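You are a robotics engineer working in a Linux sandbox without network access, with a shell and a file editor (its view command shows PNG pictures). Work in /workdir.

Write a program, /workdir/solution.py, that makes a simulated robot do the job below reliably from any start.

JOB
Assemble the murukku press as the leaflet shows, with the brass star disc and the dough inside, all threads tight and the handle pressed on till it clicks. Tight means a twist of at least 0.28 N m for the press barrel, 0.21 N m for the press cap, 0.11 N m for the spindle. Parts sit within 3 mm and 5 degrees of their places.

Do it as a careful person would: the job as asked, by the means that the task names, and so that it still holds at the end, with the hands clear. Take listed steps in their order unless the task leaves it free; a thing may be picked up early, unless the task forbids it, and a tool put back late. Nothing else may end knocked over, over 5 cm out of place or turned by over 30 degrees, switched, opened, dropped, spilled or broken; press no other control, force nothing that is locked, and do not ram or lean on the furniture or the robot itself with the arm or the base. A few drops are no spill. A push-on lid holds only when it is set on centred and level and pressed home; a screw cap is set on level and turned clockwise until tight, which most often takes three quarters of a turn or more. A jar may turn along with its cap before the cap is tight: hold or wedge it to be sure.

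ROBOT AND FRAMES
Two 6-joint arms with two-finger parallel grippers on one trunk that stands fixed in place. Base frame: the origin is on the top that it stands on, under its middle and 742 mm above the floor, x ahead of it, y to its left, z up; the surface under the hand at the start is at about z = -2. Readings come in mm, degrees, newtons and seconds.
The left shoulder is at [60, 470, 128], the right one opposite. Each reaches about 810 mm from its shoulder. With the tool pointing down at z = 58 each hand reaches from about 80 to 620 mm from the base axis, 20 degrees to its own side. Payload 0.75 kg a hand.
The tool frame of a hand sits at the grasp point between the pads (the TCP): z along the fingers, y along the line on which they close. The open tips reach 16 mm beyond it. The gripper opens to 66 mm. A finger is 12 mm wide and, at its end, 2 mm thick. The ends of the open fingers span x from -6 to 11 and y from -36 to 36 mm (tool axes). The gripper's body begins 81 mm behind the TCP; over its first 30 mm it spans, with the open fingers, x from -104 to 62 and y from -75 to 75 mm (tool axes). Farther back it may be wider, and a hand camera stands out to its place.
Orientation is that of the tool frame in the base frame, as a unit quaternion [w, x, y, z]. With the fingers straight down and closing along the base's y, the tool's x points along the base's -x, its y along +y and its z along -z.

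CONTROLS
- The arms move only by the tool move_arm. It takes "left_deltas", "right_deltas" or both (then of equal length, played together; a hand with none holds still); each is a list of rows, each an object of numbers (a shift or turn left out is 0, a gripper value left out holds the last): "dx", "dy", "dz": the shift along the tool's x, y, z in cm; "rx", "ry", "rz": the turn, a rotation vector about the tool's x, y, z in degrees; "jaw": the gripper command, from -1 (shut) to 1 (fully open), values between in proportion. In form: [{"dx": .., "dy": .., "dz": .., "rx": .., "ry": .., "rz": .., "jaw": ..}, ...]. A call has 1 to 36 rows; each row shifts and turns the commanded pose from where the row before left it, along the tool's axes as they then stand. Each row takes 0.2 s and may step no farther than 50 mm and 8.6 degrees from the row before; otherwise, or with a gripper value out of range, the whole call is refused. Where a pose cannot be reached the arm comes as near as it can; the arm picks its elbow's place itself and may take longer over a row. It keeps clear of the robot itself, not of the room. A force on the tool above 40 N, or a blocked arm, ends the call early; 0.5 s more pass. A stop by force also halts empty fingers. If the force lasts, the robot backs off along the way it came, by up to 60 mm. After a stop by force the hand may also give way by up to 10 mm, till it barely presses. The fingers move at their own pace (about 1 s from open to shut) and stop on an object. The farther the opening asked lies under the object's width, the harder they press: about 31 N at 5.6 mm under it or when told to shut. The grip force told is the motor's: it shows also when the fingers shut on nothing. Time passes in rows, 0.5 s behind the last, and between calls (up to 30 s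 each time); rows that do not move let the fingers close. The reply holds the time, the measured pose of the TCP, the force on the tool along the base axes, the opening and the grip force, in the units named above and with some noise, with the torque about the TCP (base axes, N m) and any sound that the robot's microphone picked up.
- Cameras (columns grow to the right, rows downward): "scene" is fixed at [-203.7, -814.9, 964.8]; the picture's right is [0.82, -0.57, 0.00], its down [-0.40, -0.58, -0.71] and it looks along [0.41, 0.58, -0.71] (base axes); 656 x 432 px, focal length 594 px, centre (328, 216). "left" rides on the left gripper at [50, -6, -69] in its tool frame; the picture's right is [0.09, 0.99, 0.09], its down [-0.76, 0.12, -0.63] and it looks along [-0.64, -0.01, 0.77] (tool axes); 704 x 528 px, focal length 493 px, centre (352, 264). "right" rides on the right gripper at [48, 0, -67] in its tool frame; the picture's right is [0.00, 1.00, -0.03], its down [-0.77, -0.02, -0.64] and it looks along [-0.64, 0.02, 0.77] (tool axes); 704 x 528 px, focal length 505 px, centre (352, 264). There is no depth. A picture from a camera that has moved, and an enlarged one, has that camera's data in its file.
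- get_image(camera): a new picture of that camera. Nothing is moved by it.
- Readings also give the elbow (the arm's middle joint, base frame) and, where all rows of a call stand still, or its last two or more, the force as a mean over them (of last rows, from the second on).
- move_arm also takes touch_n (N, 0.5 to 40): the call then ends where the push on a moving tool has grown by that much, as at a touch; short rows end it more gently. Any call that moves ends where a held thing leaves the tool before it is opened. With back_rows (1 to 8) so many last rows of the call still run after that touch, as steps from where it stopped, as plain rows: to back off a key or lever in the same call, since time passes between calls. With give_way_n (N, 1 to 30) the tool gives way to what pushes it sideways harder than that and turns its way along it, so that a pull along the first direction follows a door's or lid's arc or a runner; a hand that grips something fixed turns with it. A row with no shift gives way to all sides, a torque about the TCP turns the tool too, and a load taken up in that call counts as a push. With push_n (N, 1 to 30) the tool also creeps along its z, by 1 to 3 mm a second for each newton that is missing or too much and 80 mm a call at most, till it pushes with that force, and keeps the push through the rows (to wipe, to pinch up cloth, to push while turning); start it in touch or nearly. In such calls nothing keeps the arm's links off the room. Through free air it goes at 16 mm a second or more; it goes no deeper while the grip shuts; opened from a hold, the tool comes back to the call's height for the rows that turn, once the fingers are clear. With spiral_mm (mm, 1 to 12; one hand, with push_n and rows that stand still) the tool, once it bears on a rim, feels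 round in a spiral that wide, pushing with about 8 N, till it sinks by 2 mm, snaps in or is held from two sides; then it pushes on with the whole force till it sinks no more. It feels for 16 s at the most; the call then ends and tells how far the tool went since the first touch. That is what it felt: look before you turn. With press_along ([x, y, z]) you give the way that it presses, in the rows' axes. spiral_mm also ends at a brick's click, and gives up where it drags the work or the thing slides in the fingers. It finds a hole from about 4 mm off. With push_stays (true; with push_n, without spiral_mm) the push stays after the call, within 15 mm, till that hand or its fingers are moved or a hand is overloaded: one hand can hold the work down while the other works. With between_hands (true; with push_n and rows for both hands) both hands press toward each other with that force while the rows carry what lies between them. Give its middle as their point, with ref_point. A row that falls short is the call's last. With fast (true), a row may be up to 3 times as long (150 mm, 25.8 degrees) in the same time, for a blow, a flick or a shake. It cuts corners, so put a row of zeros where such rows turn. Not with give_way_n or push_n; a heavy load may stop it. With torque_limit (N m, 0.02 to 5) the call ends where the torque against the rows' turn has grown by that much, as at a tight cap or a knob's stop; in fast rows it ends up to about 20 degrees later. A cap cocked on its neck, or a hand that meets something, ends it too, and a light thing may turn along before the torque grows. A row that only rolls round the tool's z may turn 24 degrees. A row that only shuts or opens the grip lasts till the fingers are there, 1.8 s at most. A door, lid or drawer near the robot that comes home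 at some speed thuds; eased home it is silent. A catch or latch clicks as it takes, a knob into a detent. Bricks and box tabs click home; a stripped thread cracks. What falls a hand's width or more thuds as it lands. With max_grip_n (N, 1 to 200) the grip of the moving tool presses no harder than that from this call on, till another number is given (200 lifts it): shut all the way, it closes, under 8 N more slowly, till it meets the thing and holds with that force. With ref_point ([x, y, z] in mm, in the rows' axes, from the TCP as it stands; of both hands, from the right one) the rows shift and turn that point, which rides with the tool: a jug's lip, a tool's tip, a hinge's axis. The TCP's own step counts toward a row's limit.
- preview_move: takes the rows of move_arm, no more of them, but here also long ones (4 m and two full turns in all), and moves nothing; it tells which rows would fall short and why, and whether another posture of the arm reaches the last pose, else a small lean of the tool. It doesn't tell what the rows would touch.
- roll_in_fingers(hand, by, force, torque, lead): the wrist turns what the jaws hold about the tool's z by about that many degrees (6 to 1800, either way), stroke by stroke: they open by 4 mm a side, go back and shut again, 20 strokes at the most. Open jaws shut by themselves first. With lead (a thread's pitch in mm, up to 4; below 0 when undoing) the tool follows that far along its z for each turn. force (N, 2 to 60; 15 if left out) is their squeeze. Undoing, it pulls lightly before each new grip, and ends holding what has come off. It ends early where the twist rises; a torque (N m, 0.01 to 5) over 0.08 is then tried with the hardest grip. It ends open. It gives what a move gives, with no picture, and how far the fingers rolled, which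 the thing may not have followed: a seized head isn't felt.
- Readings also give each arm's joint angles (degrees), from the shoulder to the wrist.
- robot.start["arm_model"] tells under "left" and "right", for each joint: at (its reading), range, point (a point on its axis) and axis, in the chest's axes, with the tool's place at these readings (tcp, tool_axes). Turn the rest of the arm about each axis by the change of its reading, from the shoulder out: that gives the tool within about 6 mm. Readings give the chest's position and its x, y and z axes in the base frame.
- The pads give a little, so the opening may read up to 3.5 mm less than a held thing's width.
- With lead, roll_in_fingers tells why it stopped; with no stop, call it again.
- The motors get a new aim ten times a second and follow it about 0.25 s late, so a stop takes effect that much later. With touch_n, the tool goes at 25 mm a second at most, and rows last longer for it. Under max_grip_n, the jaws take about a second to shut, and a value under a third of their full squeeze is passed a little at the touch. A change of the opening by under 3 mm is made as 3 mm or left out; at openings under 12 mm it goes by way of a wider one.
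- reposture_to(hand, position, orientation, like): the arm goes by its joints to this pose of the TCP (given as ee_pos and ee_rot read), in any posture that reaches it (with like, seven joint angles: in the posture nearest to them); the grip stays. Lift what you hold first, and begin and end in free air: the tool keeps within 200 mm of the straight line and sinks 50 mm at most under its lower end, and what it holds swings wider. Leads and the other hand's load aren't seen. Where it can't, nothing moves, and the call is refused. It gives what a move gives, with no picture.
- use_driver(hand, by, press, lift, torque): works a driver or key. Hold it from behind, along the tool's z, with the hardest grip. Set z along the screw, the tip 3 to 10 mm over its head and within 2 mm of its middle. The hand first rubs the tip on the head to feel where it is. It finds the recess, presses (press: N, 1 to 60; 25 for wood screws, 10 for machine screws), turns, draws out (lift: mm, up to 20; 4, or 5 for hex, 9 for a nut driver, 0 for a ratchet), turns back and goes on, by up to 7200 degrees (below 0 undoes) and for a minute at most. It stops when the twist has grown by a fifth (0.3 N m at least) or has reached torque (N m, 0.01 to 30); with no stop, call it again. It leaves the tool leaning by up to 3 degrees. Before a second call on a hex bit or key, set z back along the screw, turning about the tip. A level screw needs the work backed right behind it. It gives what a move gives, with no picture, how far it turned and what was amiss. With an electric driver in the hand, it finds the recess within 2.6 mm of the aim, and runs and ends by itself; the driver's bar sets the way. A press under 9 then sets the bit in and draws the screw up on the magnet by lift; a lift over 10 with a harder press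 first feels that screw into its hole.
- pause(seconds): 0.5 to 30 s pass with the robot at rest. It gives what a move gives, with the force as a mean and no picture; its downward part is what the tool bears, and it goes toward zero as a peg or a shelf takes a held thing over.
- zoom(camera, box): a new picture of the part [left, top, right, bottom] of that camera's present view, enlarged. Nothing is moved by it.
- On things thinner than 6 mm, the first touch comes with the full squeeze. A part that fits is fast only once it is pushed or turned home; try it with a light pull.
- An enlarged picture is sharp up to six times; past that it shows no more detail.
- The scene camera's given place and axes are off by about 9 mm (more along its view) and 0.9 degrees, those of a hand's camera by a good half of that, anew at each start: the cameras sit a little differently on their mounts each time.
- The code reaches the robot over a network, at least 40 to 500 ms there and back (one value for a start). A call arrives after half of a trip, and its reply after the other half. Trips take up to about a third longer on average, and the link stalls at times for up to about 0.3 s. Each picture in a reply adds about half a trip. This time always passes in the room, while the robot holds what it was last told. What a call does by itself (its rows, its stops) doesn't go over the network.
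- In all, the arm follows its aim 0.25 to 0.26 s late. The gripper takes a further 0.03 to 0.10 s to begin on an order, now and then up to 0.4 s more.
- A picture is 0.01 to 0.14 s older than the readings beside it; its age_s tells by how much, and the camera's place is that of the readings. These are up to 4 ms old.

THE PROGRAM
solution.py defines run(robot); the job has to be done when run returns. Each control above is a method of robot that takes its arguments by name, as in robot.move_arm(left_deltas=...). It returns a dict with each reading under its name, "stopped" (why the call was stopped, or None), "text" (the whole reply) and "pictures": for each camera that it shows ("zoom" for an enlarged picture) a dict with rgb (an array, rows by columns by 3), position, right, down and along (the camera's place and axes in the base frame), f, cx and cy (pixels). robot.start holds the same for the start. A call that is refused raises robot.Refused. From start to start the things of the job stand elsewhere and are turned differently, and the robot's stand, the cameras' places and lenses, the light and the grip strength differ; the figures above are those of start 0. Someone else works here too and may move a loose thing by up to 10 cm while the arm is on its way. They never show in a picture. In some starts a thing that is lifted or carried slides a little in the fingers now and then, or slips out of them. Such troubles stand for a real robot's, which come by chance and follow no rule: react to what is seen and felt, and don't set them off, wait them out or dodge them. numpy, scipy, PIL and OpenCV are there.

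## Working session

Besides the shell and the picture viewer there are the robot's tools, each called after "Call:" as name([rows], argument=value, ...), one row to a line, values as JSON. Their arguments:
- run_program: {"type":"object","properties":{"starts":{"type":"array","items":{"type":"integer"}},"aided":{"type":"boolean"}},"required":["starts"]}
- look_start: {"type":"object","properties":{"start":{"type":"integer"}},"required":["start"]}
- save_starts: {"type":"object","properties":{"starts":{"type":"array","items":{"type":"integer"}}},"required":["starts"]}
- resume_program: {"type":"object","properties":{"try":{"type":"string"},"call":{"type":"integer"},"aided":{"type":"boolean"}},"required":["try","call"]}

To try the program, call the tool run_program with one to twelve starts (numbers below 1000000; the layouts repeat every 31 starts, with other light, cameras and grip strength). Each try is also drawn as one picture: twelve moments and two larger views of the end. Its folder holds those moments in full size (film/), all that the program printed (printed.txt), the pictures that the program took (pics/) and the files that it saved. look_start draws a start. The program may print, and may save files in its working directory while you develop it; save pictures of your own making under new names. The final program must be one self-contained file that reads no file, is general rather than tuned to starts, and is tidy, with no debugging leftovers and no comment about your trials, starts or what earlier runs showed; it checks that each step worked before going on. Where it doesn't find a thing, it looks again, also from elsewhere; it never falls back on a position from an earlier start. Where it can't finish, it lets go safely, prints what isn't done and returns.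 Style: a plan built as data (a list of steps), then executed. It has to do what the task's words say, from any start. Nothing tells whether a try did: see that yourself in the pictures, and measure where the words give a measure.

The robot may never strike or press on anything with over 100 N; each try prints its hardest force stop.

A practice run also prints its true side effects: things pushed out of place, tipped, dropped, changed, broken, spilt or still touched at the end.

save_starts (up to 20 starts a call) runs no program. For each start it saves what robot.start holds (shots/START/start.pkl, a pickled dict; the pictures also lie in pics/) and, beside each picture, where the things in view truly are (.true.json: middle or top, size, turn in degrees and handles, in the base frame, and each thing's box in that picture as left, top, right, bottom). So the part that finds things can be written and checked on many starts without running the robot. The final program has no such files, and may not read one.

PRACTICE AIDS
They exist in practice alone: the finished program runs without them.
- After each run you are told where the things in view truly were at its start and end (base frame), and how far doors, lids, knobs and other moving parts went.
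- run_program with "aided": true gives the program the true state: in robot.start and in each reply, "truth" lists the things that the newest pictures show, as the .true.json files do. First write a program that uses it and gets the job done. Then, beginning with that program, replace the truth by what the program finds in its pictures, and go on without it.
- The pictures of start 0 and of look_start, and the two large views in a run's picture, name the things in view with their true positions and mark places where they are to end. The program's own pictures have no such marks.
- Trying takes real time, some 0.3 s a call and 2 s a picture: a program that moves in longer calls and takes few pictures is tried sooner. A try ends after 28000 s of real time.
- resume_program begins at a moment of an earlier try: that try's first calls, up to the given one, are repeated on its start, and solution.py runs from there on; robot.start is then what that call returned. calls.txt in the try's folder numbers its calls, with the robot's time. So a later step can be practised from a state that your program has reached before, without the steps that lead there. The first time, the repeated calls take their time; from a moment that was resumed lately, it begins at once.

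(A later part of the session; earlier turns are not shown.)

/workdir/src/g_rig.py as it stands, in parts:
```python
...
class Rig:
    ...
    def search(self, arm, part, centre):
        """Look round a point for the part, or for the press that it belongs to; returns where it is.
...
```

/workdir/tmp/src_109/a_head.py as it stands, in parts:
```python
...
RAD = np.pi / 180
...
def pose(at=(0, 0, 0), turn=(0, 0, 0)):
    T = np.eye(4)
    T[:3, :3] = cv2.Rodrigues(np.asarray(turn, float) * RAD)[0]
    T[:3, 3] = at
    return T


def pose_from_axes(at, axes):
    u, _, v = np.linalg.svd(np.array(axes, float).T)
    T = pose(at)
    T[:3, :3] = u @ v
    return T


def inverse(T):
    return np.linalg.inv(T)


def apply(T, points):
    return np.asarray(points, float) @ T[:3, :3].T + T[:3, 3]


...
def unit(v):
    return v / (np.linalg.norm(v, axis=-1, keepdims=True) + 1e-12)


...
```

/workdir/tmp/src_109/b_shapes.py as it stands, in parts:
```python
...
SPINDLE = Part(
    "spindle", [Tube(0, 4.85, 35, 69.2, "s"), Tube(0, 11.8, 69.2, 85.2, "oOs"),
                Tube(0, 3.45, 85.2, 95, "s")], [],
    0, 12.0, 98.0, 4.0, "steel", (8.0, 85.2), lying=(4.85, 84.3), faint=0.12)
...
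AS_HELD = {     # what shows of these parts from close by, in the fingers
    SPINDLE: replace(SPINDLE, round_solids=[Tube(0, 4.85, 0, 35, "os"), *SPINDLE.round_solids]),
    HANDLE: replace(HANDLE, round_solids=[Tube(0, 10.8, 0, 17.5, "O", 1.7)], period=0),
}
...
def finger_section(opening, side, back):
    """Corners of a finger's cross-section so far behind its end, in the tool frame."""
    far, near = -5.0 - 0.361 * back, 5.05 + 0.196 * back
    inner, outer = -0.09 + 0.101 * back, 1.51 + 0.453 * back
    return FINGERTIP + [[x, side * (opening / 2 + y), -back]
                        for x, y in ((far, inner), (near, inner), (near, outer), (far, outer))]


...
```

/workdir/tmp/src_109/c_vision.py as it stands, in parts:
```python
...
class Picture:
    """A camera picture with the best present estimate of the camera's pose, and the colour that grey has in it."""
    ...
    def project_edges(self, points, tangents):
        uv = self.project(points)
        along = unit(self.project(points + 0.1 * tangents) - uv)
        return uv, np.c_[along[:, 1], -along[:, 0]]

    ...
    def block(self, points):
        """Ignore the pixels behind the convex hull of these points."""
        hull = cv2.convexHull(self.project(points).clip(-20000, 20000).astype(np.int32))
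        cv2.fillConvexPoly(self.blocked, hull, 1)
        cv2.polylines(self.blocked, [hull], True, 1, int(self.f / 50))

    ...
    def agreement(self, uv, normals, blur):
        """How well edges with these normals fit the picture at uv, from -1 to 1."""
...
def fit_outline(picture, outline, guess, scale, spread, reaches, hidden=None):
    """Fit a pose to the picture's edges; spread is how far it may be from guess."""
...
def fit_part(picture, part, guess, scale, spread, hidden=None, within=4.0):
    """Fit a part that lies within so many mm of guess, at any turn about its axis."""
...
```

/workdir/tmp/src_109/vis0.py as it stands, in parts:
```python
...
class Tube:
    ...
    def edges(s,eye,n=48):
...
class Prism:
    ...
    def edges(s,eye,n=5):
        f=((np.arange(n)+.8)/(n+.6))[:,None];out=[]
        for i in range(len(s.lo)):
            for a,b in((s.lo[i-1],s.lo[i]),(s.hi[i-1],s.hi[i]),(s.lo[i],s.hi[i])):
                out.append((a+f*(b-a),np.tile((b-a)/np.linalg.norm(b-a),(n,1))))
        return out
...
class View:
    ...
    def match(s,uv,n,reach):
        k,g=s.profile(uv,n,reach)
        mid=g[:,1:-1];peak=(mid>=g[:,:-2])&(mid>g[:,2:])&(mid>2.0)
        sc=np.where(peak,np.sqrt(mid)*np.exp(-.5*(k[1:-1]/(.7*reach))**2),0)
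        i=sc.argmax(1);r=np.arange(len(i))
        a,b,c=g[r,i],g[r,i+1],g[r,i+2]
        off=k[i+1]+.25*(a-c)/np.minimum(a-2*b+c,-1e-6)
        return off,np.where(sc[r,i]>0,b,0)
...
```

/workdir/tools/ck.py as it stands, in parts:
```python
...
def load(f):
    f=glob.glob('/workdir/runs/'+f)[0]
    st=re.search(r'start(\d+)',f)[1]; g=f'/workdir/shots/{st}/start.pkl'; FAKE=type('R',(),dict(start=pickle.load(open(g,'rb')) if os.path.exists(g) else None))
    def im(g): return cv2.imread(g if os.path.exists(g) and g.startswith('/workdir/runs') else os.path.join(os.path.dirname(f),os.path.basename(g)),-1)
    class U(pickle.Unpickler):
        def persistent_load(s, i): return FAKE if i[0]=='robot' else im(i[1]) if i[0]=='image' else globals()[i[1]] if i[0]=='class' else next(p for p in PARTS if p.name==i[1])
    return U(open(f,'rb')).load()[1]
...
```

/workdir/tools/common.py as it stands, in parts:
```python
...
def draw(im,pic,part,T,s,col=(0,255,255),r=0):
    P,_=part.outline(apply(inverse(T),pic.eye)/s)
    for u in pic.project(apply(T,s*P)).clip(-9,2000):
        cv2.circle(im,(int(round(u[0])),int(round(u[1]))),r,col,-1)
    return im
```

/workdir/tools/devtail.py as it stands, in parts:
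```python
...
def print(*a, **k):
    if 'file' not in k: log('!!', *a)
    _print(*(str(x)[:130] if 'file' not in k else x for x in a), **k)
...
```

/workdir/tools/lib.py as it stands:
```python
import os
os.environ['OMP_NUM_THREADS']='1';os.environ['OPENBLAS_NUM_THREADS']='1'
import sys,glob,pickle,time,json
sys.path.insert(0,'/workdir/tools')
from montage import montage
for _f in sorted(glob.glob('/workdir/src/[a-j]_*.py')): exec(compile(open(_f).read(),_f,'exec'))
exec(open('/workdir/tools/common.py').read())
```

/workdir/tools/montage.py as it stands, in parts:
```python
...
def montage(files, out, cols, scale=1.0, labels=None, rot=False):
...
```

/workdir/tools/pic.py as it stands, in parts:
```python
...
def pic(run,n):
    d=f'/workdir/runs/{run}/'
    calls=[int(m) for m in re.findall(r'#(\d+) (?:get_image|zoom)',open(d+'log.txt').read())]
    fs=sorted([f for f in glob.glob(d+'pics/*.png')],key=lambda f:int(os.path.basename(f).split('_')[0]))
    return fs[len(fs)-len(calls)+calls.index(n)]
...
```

```bash
cd /workdir && cat tools/pic.py | head -20; cat > tools/heldset.py <<'E'
# collect held-part pictures: (run, call, file, camera_mount, scale, opening, logged foot, lean)
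exec(open('/workdir/tools/ck.py').read())
out=[]
for f in sorted(glob.glob('/workdir/runs/*/log.txt'),reverse=True):
    run=f.split('/')[3]
    if int(run[:3])<57 or not glob.glob(f'/workdir/runs/{run}/ck_*_s8.pkl') or not glob.glob(f'/workdir/runs/{run}/pics/*.png'): continue
    rig=load(run+'/ck_*_s8.pkl'); n=0; step=0; op=0
    for l in open(f):
        m=re.match(r'   #(\d+) ',l)
        if m: n=int(m[1])
        m=re.search(r' o([\d.]+) g',l)
        if m: op=float(m[1])
        if l.startswith('====='): step=int(l.split()[1])
        if l.startswith('  LOAD spindle'):
            m=re.search(r'foot \[([^]]*)\] lean \[([^]]*)\] moved \[([^]]*)\]',l)
            foot,lean,mv=(np.array(x.split(),float) for x in m.groups())
            try: out.append(dict(run=run,n=n,f=pic(run,n),cam=rig.right.camera_mount,mount=rig.right.mount,s=rig.world.scale,op=op,foot=foot,lean=lean,mv=mv))
            except Exception as e: print(run,n,'nopic')
pickle.dump(out,open('/workdir/tmp/held.pkl','wb')); print(len(out),len({o['run'] for o in out}))
E
python tools/heldset.py | tail -3; cat > tools/heldlib.py <<'E'
exec(open('/workdir/tools/ck.py').read())
H=pickle.load(open('/workdir/tmp/held.pkl','rb'))
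def hpic(o):
    p=Picture(dict(json.load(open(o['f'][:-4]+'.json')),rgb=cv2.imread(o['f'])[...,::-1])); p.camera=o['cam']
    fingers=p.camera@inverse(o['mount'])
    for side in (1,-1): p.block(apply(fingers,np.r_[finger_section(o['op'],side,0),finger_section(o['op'],side,60)]))
    return p
def hpose(foot,lean):
    z=np.r_[np.asarray(lean)*RAD,0]; z[2]=-np.sqrt(1-z@z); y=unit(np.cross(z,[-1,0,0])); return pose_from_axes(foot,[np.cross(y,z),y,z])
E
cat > tmp/t.py <<'E'
exec(open('/workdir/tools/heldlib.py').read())
ims=[];lab=[]
for run,ns in (('109_start1023',(579,582)),('109_start1083',(426,)),('109_start1066',(424,429,432))):
    for o in H:
        if o['run']==run and o['n'] in ns:
            p=hpic(o); im=p.rgb.copy(); T=hpose(o['foot'],o['lean']); draw(im,p,AS_HELD[SPINDLE],T,o['s'],r=1)
            ims.append(im[:430,140:560]); lab.append(f"{run} {o['n']}")
montage(ims,'/workdir/tmp/m.png',3,1.0,lab)
E
python tmp/t.py
```

```text
import re,glob,sys,os
sys.path.insert(0,'/workdir/tools')
def pic(run,n):
    d=f'/workdir/runs/{run}/'
    calls=[int(m) for m in re.findall(r'#(\d+) (?:get_image|zoom)',open(d+'log.txt').read())]
    fs=sorted([f for f in glob.glob(d+'pics/*.png')],key=lambda f:int(os.path.basename(f).split('_')[0]))
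    return fs[len(fs)-len(calls)+calls.index(n)]
if __name__=='__main__':
    from montage import montage
    from PIL import Image
    import numpy as np
    cols,scale,crop=int(sys.argv[1]),float(sys.argv[2]),eval(sys.argv[3])
    items=[a.split(':') for a in sys.argv[4:]]
    L=[(r,int(n)) for r,ns in items for n in ns.split(',')]
    ims=[np.array(Image.open(pic(r,n)).convert('RGB').crop(crop) if crop else Image.open(pic(r,n)).convert('RGB')) for r,n in L]
    montage(ims,'/workdir/tmp/m.png',cols,scale,[f'{r} #{n}' for r,n in L])
334 62
```

View /workdir/tmp/m.png

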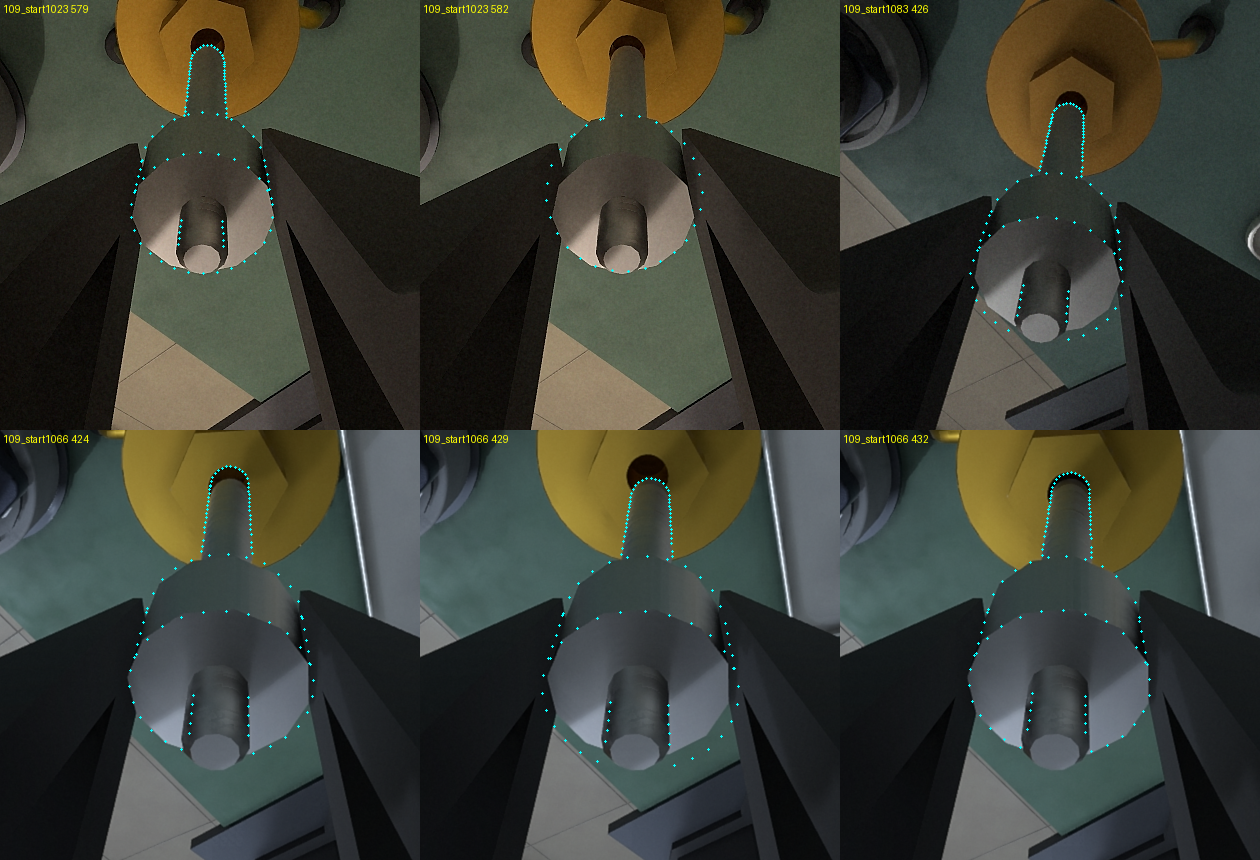

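```bash
cd /workdir && cat > tmp/t.py <<'E'
exec(open('/workdir/tools/heldlib.py').read())
from scipy.optimize import minimize
first={}
for o in H: first.setdefault(o['run'],o)
D=[o for o in first.values() if np.linalg.norm(o['mv'])<1.5][:24]
P=[hpic(o) for o in D]
def shape(v):
    rr,rc,lo,hi,rp,rt,zt=v
    return replace(SPINDLE,round_solids=[Tube(0,rr,0,lo,"os"),Tube(0,rc,lo,hi,"oOs"),Tube(0,rp,hi,zt-2,"s"),Tube(0,rt,zt-2,zt,"O")])
v=np.array([4.85,11.8,69.2,85.2,3.7,2.7,97.5])
# locate the peg top on the logged poses
best=[]
for o,p in zip(D,P):
    T=hpose(o['foot'],o['lean']); sc=[]
    for rt in np.arange(2.2,3.3,.1):
        for zt in np.arange(95,101,.2):
            pts,tg=next(Tube(0,rt,zt-2,zt,"O").edges(None)); uv,nn=p.project_edges(apply(T,o['s']*pts),tg@T[:3,:3].T)
            sc.append((p.agreement(uv[None],nn,1.5).mean(),rt,zt))
    best.append(max(sc))
best=np.array(best); print(best.T); v[5:]=np.median(best[:,1:],0)
def score(v):
    sh=shape(v); q=[]
    for o,p in zip(D,P):
        T=hpose(o['foot'],o['lean']); f=fit_outline(p,sh.outline,T,o['s'],(2,.6,2,2,2,5),[8,5,3,2.5]); q.append(f.weights.mean()*1.25**2)
    return np.mean(q)
cur=score(v); print(v,cur)
for it in range(2):
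    for k,st in enumerate((.1,.1,.4,.3,.1,.1,.3)):
        for d in (st,-st):
            while True:
                w=v.copy(); w[k]+=d; s=score(w)
                if s>cur+1e-3: v,cur=w,s
                else: break
    print(v,cur)
E
timeout 560 python tmp/t.py
```

```text
[[ 0.33  0.37  0.19  0.3   0.23  0.53  0.24  0.37  0.31  0.31  0.41  0.47  0.45  0.22  0.41  0.3   0.16  0.32  0.41  0.47  0.19  0.48  0.38  0.39]
 [ 2.6   2.6   2.7   2.6   2.6   2.7   2.8   2.6   2.7   2.5   3.    2.7   2.6   2.4   2.6   2.6   2.8   2.5   2.5   2.7   2.2   2.6   2.6   2.7 ]
 [97.2  97.2  97.2  97.2  97.4  97.4  97.2  97.4  97.2  97.4  97.4  97.4  97.4  97.2  97.4  97.4  97.6  97.2  97.4  97.2  97.6  96.   97.   97.4 ]]
[ 4.85 11.8  69.2  85.2   3.7   2.6  97.4 ] 0.5392455445371817
[ 5.05 11.4  69.6  85.5   3.9   2.6  97.4 ] 0.6965869718134753
[ 4.95 11.3  69.2  85.5   3.9   2.6  97.4 ] 0.7363659605386689
```

```bash
cd /workdir && cat > tmp/t.py <<'E'
exec(open('/workdir/tools/heldlib.py').read())
first={}
for o in H: first.setdefault(o['run'],o)
D=[o for o in first.values() if np.linalg.norm(o['mv'])<2.5 and int(o['run'][:3]) not in (61,73,74)]
P=[hpic(o) for o in D]
def shape(v):
    rr,rc,lo,hi,rp,rt,zt=v
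    return replace(SPINDLE,round_solids=[Tube(0,rr,0,35,"os"),Tube(0,rr,35,lo,"s"),Tube(0,rc,lo,hi,"oOs"),Tube(0,rp,hi,zt-2,"s"),Tube(0,rt,zt-2,zt,"O")])
ims=[]
for sh in (AS_HELD[SPINDLE],shape([4.85,11.8,69.2,85.2,3.9,2.6,97.4]),shape([4.95,11.6,69.2,85.3,3.9,2.6,97.4]),shape([4.95,11.5,69.2,85.3,3.9,2.6,97.4]),shape([4.95,11.3,69.2,85.5,3.9,2.6,97.4])):
    R=[]
    for k,(o,p) in enumerate(zip(D,P)):
        T=hpose(o['foot']-o['mv'],(0,0)); f=fit_part(p,sh,T,o['s'],(2,.6,2,2,2,5))
        R.append(np.r_[f.pose[:3,3]-T[:3,3],f.pose[:2,2]/RAD,f.quality,len(f.points),np.mean(f.weights)/f.weights.max()])
    R=np.array(R); print(len(R),np.median(R,0),'sd',R.std(0),'minq',np.sort(R[:,5])[:3])
E
timeout 560 python tmp/t.py
```

```text
48 [-0.06  0.04 -0.19  0.32  0.13  0.87 82.    0.71] sd [0.43 0.26 0.58 0.35 0.32 0.04 1.98 0.03] minq [0.78 0.79 0.82]
48 [ -0.09   0.03  -0.2    0.4    0.11   0.93 109.     0.75] sd [0.44 0.26 0.69 0.34 0.3  0.03 2.22 0.03] minq [0.84 0.85 0.85]
48 [ -0.07   0.02  -0.78   0.71   0.14   0.93 110.     0.83] sd [0.44 0.27 0.7  0.34 0.3  0.03 2.17 0.03] minq [0.84 0.85 0.85]
48 [ -0.01   0.04  -1.12   0.83   0.15   0.93 110.     0.84] sd [0.44 0.27 0.7  0.35 0.3  0.03 2.25 0.03] minq [0.84 0.85 0.86]
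48 [  0.18   0.05  -1.71   1.05   0.15   0.93 110.     0.85] sd [0.44 0.27 0.72 0.35 0.3  0.03 2.36 0.04] minq [0.83 0.85 0.85]
```

```bash
cd /workdir && ls && wc -l src/* && cat src/d_arm.py
```

```text
dev
pics
runs
shots
solution.py
src
start0
tmp
tools
   129 src/a_head.py
   245 src/b_shapes.py
   247 src/c_vision.py
   454 src/d_arm.py
   304 src/e_world.py
    86 src/f_site.py
   348 src/g_rig.py
   324 src/h_steps.py
    70 src/i_plan.py
    42 src/kin0.py
    90 src/vis0.py
  2339 total
# ---------------------------------------------------------------------- arms

JOINTS = [0, 1, 3, 4, 5, 6]                                     # the readings that are real joints
FRICTION_LAG = np.array([0.10, 0.9, 0.45, 0.15, 0.25, 0.15])    # how far each joint trails its aim
JERK = np.array([0.03, 0.08, 0.06, 0.25, 0.3, 0.15])            # how far each joint may miss a small step
STIFFNESS = np.array([0.75, 4.6, 4.0, 1.36, 0.65, 0.24])        # N m per degree
SHOULDER, ELBOW, ROLL = np.eye(6)[[1, 2, 5]]
ROLL_RANGE = 171.0
MOST_LEVEL = 110.0  # the least angle between the fingers and straight up
ELBOW_ROOM = 85.0   # how far the elbow may swing out behind the shoulder, where a wall may be
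SPAN = 535.0        # from shoulder to wrist; beyond it the joints' friction reads as a force near the robot's limit
# Expected size of an arm's errors: joint offsets, base shift and tilt, camera shift and turn.
ERROR_SPREAD = np.array([1.5, 0.5, 0.6, 3, 3, 3, 5, 5, 2, 0.25, 0.25, 0.3, 0.2, 0.3, 0.2, 0.2, 0.2])


@dataclass(frozen=True)
class Grip:
    """How a part is held; lengths on the part are at scale 1."""
    level: float                            # height of the fingers' ends on the part
    width: float
    spare: float                            # how much wider the fingers open round it
    headings: tuple = range(0, 360, 15)     # those that suit the part's shape
    ahead: float = 2.5                      # place of the part's axis along the tool's x
    aside: float = 0.0                      # how far beside its axis the part is taken
    behind: float = 0.0                     # and how far short of it
    lean: float = 0.0                       # how far the fingers point ahead, for more reach
    sink: float = 0.0                       # how much lower the fingers go, unless they touch down
    force: float = 200.0
    give: float = 3.5                       # how much narrower it may read when it is squeezed

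    def opening(self, scale):
        return min(FULL_OPENING, scale * self.width + self.spare)

    def fits(self, opening, scale):
        return scale * self.width - self.give < opening < 1.15 * scale * self.width + 1

    def aslant(self, lean):
        """A grip that can hold the part both standing and lying."""
        return replace(self, lean=lean, behind=-5 * np.sin(lean * RAD))

    def tool_poses(self, placed, scale):
        hand = pose(turn=(0, -self.lean, 0)) @ pose((-self.ahead, 0, -FINGERTIP[2]))
        point = scale * np.array([-self.behind, self.aside, self.level])
        return [placed @ spun(heading) @ pointing_down(point, facing) @ hand
                for heading in self.headings for facing in ((0, 180) if self.aside else (0,))]


@dataclass(eq=False)
class Load:
    """A part in the fingers."""
    part: Part
    grip: Grip
    scale: float
    pose: np.ndarray        # in the tool frame
    doubtful: bool = False  # whether it may sit otherwise than that

    @property
    def foot(self):
        return self.pose[:3, 3]

    @property
    def middle(self):
        return apply(self.pose, self.scale * self.part.height / 2 * UP)

    @property
    def cloud(self):
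        return apply(self.pose, self.scale * self.part.cloud)

    def shape(self, opening):
        """What the part looks like between fingers this far apart."""
        if self.part is DOUGH:
            across, squash = self.pose[1, :3], 1 - opening / (self.scale * self.grip.width)
            return replace(DOUGH, warp=np.eye(3) - np.clip(squash, 0, 0.3) * np.outer(across, across))
        return AS_HELD.get(self.part, self.part)

    def tool_for(self, at, heading):
        """The tool pose that holds the part upright at this point."""
        T = inverse(self.pose)
        return pose(at) @ spun(heading - heading_of(T)) @ T


class Arm:
    """One arm: its calibrated kinematics, and moves that make up for its soft joints."""

    def __init__(self, robot, side):
        self.robot, self.side = robot, side
        model = robot.start["arm_model"][side]
        chest = np.array(robot.start["chest position"], float)
        self.home = np.array(model["at"], float)[JOINTS]
        self.limits = np.array(model["range"], float)[JOINTS]
        self.hinges = np.array(model["point"], float)[JOINTS] + chest
        self.axes = unit(np.array(model["axis"], float)[JOINTS])
        self.home_pose = pose_from_axes(model["tcp"] + chest, model["tool_axes"])
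        self.shoulder = self.hinges[1]
        self.wrist = apply(inverse(self.home_pose), self.hinges[4])
        self.handedness = np.sign(self.axes[5] @ self.home_pose[:3, 2])
        self.errors = np.zeros(len(ERROR_SPREAD))
        self.aim = self.home.copy()     # the joint angles last commanded
        self.commanded = self.home_pose
        self.sag = np.zeros(6)          # how far each joint rests beside its aim
        self.lag = FRICTION_LAG.copy()
        self.stuck = np.zeros(6, bool)
        self.drive = np.zeros(6)        # the way that each joint was last driven
        self.load = None
        self.clicked = False
        self.take_readings(robot.start)
        self.first_picture = Picture(robot.start["pictures"][side])
        self.mount = inverse(self.tool) @ self.first_picture.camera
        self.grey = self.adopt(self.first_picture, self.q).finger_colour()

    # kinematics

    def chain(self, q):
        """Tool pose, hinge axes and hinge points at the joint angles q."""
        T, axes, hinges = np.eye(4), [], []
        for axis, hinge, angle in zip(self.axes, self.hinges, q - self.home):
            axes.append(T[:3, :3] @ axis)
            hinges.append(apply(T, hinge))
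            turn = pose(turn=axis * angle)
            turn[:3, 3] = hinge - turn[:3, :3] @ hinge
            T = T @ turn
        return T @ self.home_pose, np.array(axes), np.array(hinges)

    def true_chain(self, q):
        """The same for readings q, corrected by the calibration."""
        foot = self.hinges[0]
        base = pose(foot + self.errors[6:9], (*self.errors[9:11], 0)) @ pose(-foot)
        T, axes, hinges = self.chain(q + self.errors[:6])
        return base @ T, axes @ base[:3, :3].T, apply(base, hinges)

    @property
    def tool(self):
        return self.true_chain(self.q)[0]

    @property
    def rolled(self):
        """How far the wrist stands turned clockwise, seen from above."""
        return self.handedness * self.q[5]

    @property
    def cloud(self):
        """Points on the hand and its load, in the tool frame."""
        return np.concatenate([hand_cloud(self.opening)] + ([self.load.cloud] if self.load else []))

    @property
    def camera_mount(self):
        return pose(FINGERTIP + self.errors[11:14], self.errors[14:17]) @ pose(-FINGERTIP) @ self.mount

    def camera_at(self, q):
        """The camera's pose, and how it is nudged by each of the arm's errors."""
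        tool, axes, hinges = self.true_chain(q)
        camera = tool @ self.camera_mount
        eye, tool_axes = camera[:3, 3], tool[:3, :3].T
        return camera, np.hstack([
            hinge_steps(axes, hinges, eye), slide_steps(np.eye(3)), hinge_steps(np.eye(3)[:2], hinges[0], eye),
            slide_steps(tool_axes), hinge_steps(tool_axes, apply(tool, FINGERTIP), eye)])

    def span(self, T):
        return np.linalg.norm(apply(T, self.wrist) - self.shoulder)

    def elbow_out(self, T):
        """How far the elbow stands behind the shoulder at this tool pose."""
        (upper, fore), span = np.linalg.norm(self.hinges[[1, 4]] - self.hinges[2], axis=1), self.span(T)
        spread = np.arccos(min(1, (upper ** 2 + span ** 2 - fore ** 2) / (2 * upper * span)))
        return upper * np.sin(spread - np.arccos((apply(T, self.wrist) - self.shoulder)[2] / span))

    def eased(self, target):
        """The target, leaned about the fingertips as far as the arm needs to be neither stretched nor folded."""
        axis = toward(self.outward(target[:3, 3]) + (90 if self.span(target) < SPAN else -90))
        for lean in range(45):
            T = nudged(target @ pose(FINGERTIP), np.r_[0, 0, 0, lean * axis]) @ pose(-FINGERTIP)
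            if self.span(T) < SPAN and self.elbow_out(T) < ELBOW_ROOM or tilt_of(T) < min(135, tilt_of(target) - 0.5):
                break
        return T

    def joints_for(self, target, q=None):
        """Readings at which the tool truly is at target; None if it is out of reach."""
        if q is None:
            out = self.outward(target[:3, 3])
            q = np.array([out * self.axes[0][2], 15, 80, 0, 85, self.handedness * wrapped(out - heading_of(target))])
        for _ in range(25):
            T, axes, hinges = self.true_chain(q)
            miss = difference(target, T)
            if abs(miss).max() < 1e-3:
                inside = np.all(q > self.limits[:, 0] + (2, 2, 12, 2, 2, 2)) and np.all(q < self.limits[:, 1] - 1.5)
                return q if inside else None
            step = np.linalg.lstsq(hinge_steps(axes, hinges, T[:3, 3]), miss, rcond=None)[0]
            q = q + step * min(1, 20 / abs(step).max())
        return None

    def reaches(self, target):
        return self.joints_for(target) is not None

    def reach_with(self, T):
        """How far from the shoulder the origin may lie for this tool pose, which heads along x."""
        ahead, _, height = apply(T, self.wrist)
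        return np.sqrt(SPAN ** 2 - (height - self.shoulder[2]) ** 2) - ahead

    def effort(self, T):
        """How awkward a tool pose is, by stretching or folding the arm and by straightening or turning the wrist."""
        q = self.joints_for(T)
        if q is None or abs(q[5]) > ROLL_RANGE - 20 or tilt_of(T) < MOST_LEVEL:
            return np.inf
        elbow = self.elbow_out(T)
        excess = [self.span(T) + 15 - SPAN, elbow, elbow + 15 - ELBOW_ROOM, 20 - q[4], q[4] - 110]
        return np.maximum(0, excess) @ (0.5, 0.1, 1, 2, 5) + abs(q[5] - self.q[5]) / 50 + abs(q[5]) / 40

    def outward(self, point):
        """The heading at which the wrist is unrolled above this point."""
        return bearing(point - self.shoulder)

    # readings

    def take_readings(self, reply):
        self.reply = reply
        w, x, y, z = self.reading("ee_rot")
        told = pose(self.reading("ee_pos"), Rotation.from_quat([x, y, z, w]).as_rotvec(degrees=True))
        q = self.reading("joint angles")[JOINTS]
        T, axes, hinges = self.chain(q)
        trust = np.array([0.5, 0.5, 0.5, 0.8, 0.8, 0.8])
        rows = np.r_[hinge_steps(axes, hinges, T[:3, 3]) * trust[:, None], np.eye(6)]
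        self.q = q + np.linalg.lstsq(rows, np.r_[difference(told, T) * trust, np.zeros(6)], rcond=None)[0]
        self.opening = float(self.reading("opening"))
        self.clicked |= bool(re.search(r"heard:.*(snap|click)", reply["text"]))
        return reply

    def reading(self, name):
        return np.array(self.reply[f"{self.side}_{name}"], float)

    # moves

    def send(self, rows, **options):
        """Play rows; if they are stopped or fall short, the hand's present pose becomes the commanded one."""
        reply = self.take_readings(self.robot.move_arm(**{f"{self.side}_deltas": rows}, **options))
        fell_short = "out of reach" in reply["text"]
        if fell_short:
            with suppress(self.robot.Refused):
                self.robot.reposture_to(hand=self.side, position=self.reading("ee_pos").tolist(),
                                        orientation=self.reading("ee_rot").tolist(),
                                        like=self.reading("joint angles").tolist())
        if fell_short or reply["stopped"]:
            self.aim, self.commanded, self.drive = self.q.copy(), self.chain(self.q)[0], np.zeros(6)
            raise Stopped(reply["stopped"] or f"the {self.side} hand has fallen short")

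    def command(self, aims):
        """Send the joints these aims, one after the other."""
        rows = []
        for aim in aims:
            goal = self.chain(aim)[0]
            step = difference(inverse(self.commanded) @ goal, np.eye(4))
            count = int(max(np.linalg.norm(step[:3]) / 48, np.linalg.norm(step[3:]) / 8.4)) + 1
            for left in range(count, 0, -1):
                rows.append(self.row(difference(inverse(self.commanded) @ goal, np.eye(4)) / left))
        self.aim = aims[-1]
        for first in range(0, len(rows), 36):
            self.send(rows[first:first + 36])

    def row(self, step):
        """A row for this step in the tool's axes, rounded as the robot rounds it."""
        values = np.round(np.r_[step[:3] / 10, step[3:]], 2)
        self.commanded = self.commanded @ pose(values[:3] * 10, values[3:])
        return dict(zip(("dx", "dy", "dz", "rx", "ry", "rz"), map(float, values)))

    def follow(self, poses, touching=False):
        """Take the tool through the poses, each joint's aim leading it by its friction lag."""
        path = [self.q]
        for T in poses:
            path.append(self.joints_for(T, path[-1]))
            if path[-1] is None:
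                raise Failure(f"the {self.side} hand cannot reach {np.round(T[:3, 3])}")
        aims = []
        for last, q in zip(path, path[1:]):
            self.drive = np.clip(self.drive + (q - last) / 0.1, -1, 1)
            count = int(abs(q[2] - last[2]) / np.interp(q[2], (50, 80), (3, 10))) + 1
            aims.extend(np.linspace(last, q, count + 1)[1:] - self.sag + self.drive * self.lag)
        self.command(aims)
        if not touching:
            self.learn(0.8 * np.clip(path[-1] - self.q, -3, 3))

    def learn(self, short):
        """From now on lead the joints by so much more, as long as they keep their direction."""
        lag = np.clip(self.lag + 0.5 * short * self.drive, 0.6 * FRICTION_LAG, 1.6 * FRICTION_LAG)
        self.sag -= short - (lag - self.lag) * self.drive
        self.lag = lag

    def line_to(self, target, pace):
        """Poses along a straight move, pace mm apart, turned as the joints' own way there turns the tool."""
        start, goal = self.tool[:3, 3], self.joints_for(target)
        if goal is None:
            raise Failure(f"the {self.side} hand cannot reach {np.round(target[:3, 3])}")

        def passing(share):
            T = self.true_chain(self.q + share * (goal - self.q))[0]
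            return pose(start + share * (target[:3, 3] - start) - T[:3, 3]) @ T

        rate = 10 * difference(passing(0.55), passing(0.45))
        count = int(max(np.linalg.norm(rate[:3]) / pace, np.linalg.norm(rate[3:]) / 7)) + 1
        shares = np.cumsum(np.r_[0.4, np.ones(count - 1), 0.4, 0.2])
        return [passing(share) for share in shares / shares[-1]]

    def move(self, target, pace=30.0, touching=False):
        self.follow(self.line_to(target, pace), touching)

    def settle(self, target, point=FINGERTIP, within=(0.5, 1.0, 0.8), above=0.0):
        """Bring a point of the tool to its place, within (sideways mm, height mm, degrees).

        With above, it stays that much higher, where the shoulder alone would swing it to its place.
        """
        care = 1 / np.array([within[0], within[0], within[1], within[2], within[2], 2.0])
        held_up = 0
        for attempt in range(25):
            T, axes, hinges = self.true_chain(self.q)
            rates = hinge_steps(axes, hinges, apply(T, point))
            beside_swing = np.diag(care)
            beside_swing[:2, 2] = -care[:2] * rates[:2, 1] / rates[2, 1]
            miss = beside_swing @ difference(target @ pose(point), T @ pose(point))
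            miss[2] += care[2] * above
            if max(np.hypot(*miss[:2]), abs(miss[2]), np.hypot(*miss[3:5])) < max(1, attempt / 10):
                return
            held_up = held_up + 1 if miss[2] < -1 - 1.5 * care[2] else 0
            if held_up > 3 or np.any(abs(self.aim + self.sag - self.q) > 2 * FRICTION_LAG + 3 / STIFFNESS.clip(2)):
                break
            self.jog(self.fewest_joints_step(beside_swing @ rates, miss))
        self.relax()

    def jog(self, step):
        """Move some joints a little; one that turns back first takes up its lag."""
        before, way = self.q, np.sign(step)
        drive = np.where(way, way, self.drive.clip(-0.7, 0.7))
        stride = np.where(self.stuck, way * np.maximum(abs(step) / 2, 0.2 * FRICTION_LAG), 0.8 * step)
        change = (drive - self.drive) * self.lag + stride
        self.drive = drive
        self.shift_aim(change)
        self.stuck = (self.q - before) * way < np.minimum(0.06, abs(step) / 2)
        self.learn(0.7 * (self.aim - self.q + self.sag - drive * self.lag) * abs(way) * ~self.stuck)

    @staticmethod
    def fewest_joints_step(rates, miss):
        """A joint step that cancels miss; joints move in jerks, so it spares those it can."""
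        jerk = np.square(rates * JERK).sum(0)
        best = np.inf, None
        for used in product((False, True), repeat=6):
            used = np.array(used)
            step = np.zeros(6)
            step[used] = np.linalg.lstsq(rates[:, used], miss, rcond=None)[0]
            left = np.square(rates @ step - miss).sum()
            if left < max(0.6, 0.2 * miss @ miss):
                best = min(best, (left + jerk[used].sum(), step), key=lambda option: option[0])
        return best[1]

    def dip(self, point, depth, force):
        """Lower a point of the tool by the shoulder alone, the elbow braced against what it meets."""
        lever = flat_distance(apply(self.tool, point), self.shoulder)
        drive = SHOULDER + 0.5 * ELBOW
        braced = self.aim + (drive - self.drive) * self.lag
        self.drive = drive
        swing = depth / lever / RAD + force * lever / 1000 / STIFFNESS[1]
        self.command([(self.aim + braced) / 2,
                      *(braced + angle * SHOULDER for angle in np.linspace(0, swing, int(abs(swing) / 0.2) + 2))])

    def lift(self, height):
        """Raise the tool by at least this much, by the shoulder alone."""
        goal = self.tool[2, 3] + height
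        self.relax()
        for _ in range(6):
            if self.tool[2, 3] < goal:
                self.jog(-0.7 * SHOULDER)

    def pressing(self, force):
        """How far the aims of shoulder and elbow have to lead for the sinking tool to press down with force."""
        T, axes, hinges = self.true_chain(self.q)
        levers = np.cross(axes, (T[:3, 3] - hinges) / 1000) @ -UP
        return (force * levers / STIFFNESS + np.sign(levers) * self.lag) * (SHOULDER + ELBOW)

    def sinking(self, depth):
        """How far the joints turn as the tool sinks a little."""
        T, axes, hinges = self.true_chain(self.q)
        return np.linalg.lstsq(hinge_steps(axes, hinges, T[:3, 3]), (0, 0, -depth, 0, 0, 0), rcond=None)[0]

    def shift_aim(self, change):
        self.command([self.aim + change / 2, self.aim + change])

    def relax(self):
        """Stop pressing on anything."""
        self.drive = np.zeros(6)
        self.command([self.q - self.sag] * 2)

    def roll(self, angle, pace):
        """Turn the wrist alone, clockwise as seen from above."""
        if not angle:
            return
        count = int(abs(angle) / pace) + 1
        rows = [self.row(np.r_[np.zeros(5), angle / count]) for _ in range(count)]
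        self.aim = self.aim + self.handedness * count * rows[0]["rz"] * ROLL
        self.drive[5] = self.handedness * np.sign(angle)
        self.send(rows)

    def twist(self, seconds=0.0):
        """The wrist's clockwise torque, friction included, as last read or after a pause."""
        if seconds:
            self.take_readings(self.robot.pause(seconds=seconds))
        return -float(self.reading("ft_torque") @ self.chain(self.q)[0][:3, 2])

    def set_opening(self, opening, force=200.0):
        """Move the fingers, and wait until they are there or squeeze something."""
        jaw = float(np.clip(2 * opening / FULL_OPENING - 1, -1, 1))
        for _ in range(5):
            with suppress(Stopped):
                self.send([{"jaw": jaw}, {"jaw": jaw}], max_grip_n=force)
            squeezing = self.opening > opening and self.reading("grip_force") > min(10, 0.7 * force)
            if squeezing or abs(self.opening - opening) < 3:
                return

    # the camera

    def look(self):
        """A new picture, in which the load is measured and masked out."""
        picture = self.adopt(Picture(self.robot.get_image(camera=self.side)["pictures"][self.side], self.grey), self.q)
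        if self.load:
            self.measure_load(picture)
            picture.block(apply(self.tool, self.load.cloud))
        return picture

    def adopt(self, picture, q):
        """Give a picture the camera's pose at the readings q, and mask the fingers out."""
        picture.arm, picture.q, picture.slack = self, q.copy(), np.zeros(6)
        picture.camera, picture.blocked = self.camera_at(q)[0], np.zeros_like(picture.blocked)
        fingers = picture.camera @ inverse(self.mount)
        for side in (1, -1):
            picture.block(apply(fingers, np.r_[finger_section(self.opening, side, 0),
                                               finger_section(self.opening, side, 60)]))
        return picture

    def measure_load(self, picture):
        """Refit the load's pose in the fingers."""
        load, spread = self.load, (2, 0.6, 2, 2, 2, 5)
        shape = load.shape(self.opening)
        camera, picture.camera = picture.camera, self.camera_mount
        fine = 0.7 * picture.pixels_per_mm(apply(load.pose, load.scale * shape.height * UP))
        best = fit_outline(picture, shape.outline, load.pose, load.scale, spread, [fine] * 4)
        for cant, swing, ahead, down in product((0, 8, -8), (0, 7, -7, 14, -14, 21, -21), (0, 5, -5), (0, 5, -5, 10)):
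            slide = pose(FINGERTIP + (ahead, 0, down), (cant, swing, 0)) @ pose(-FINGERTIP)
            fit = fit_part(picture, shape, slide @ load.pose, load.scale, spread)
            to_beat = max(best.quality + 0.03 if best else 0, 0.78 if cant or swing else 0)
            if fit and fit.quality > to_beat:
                best = fit
            if best and best.quality > SURE_FIT:
                break
        picture.camera = camera
        load.doubtful = not best or best.quality < 0.68 - load.part.faint / 2
        if not load.doubtful:
            load.pose = best.pose
```

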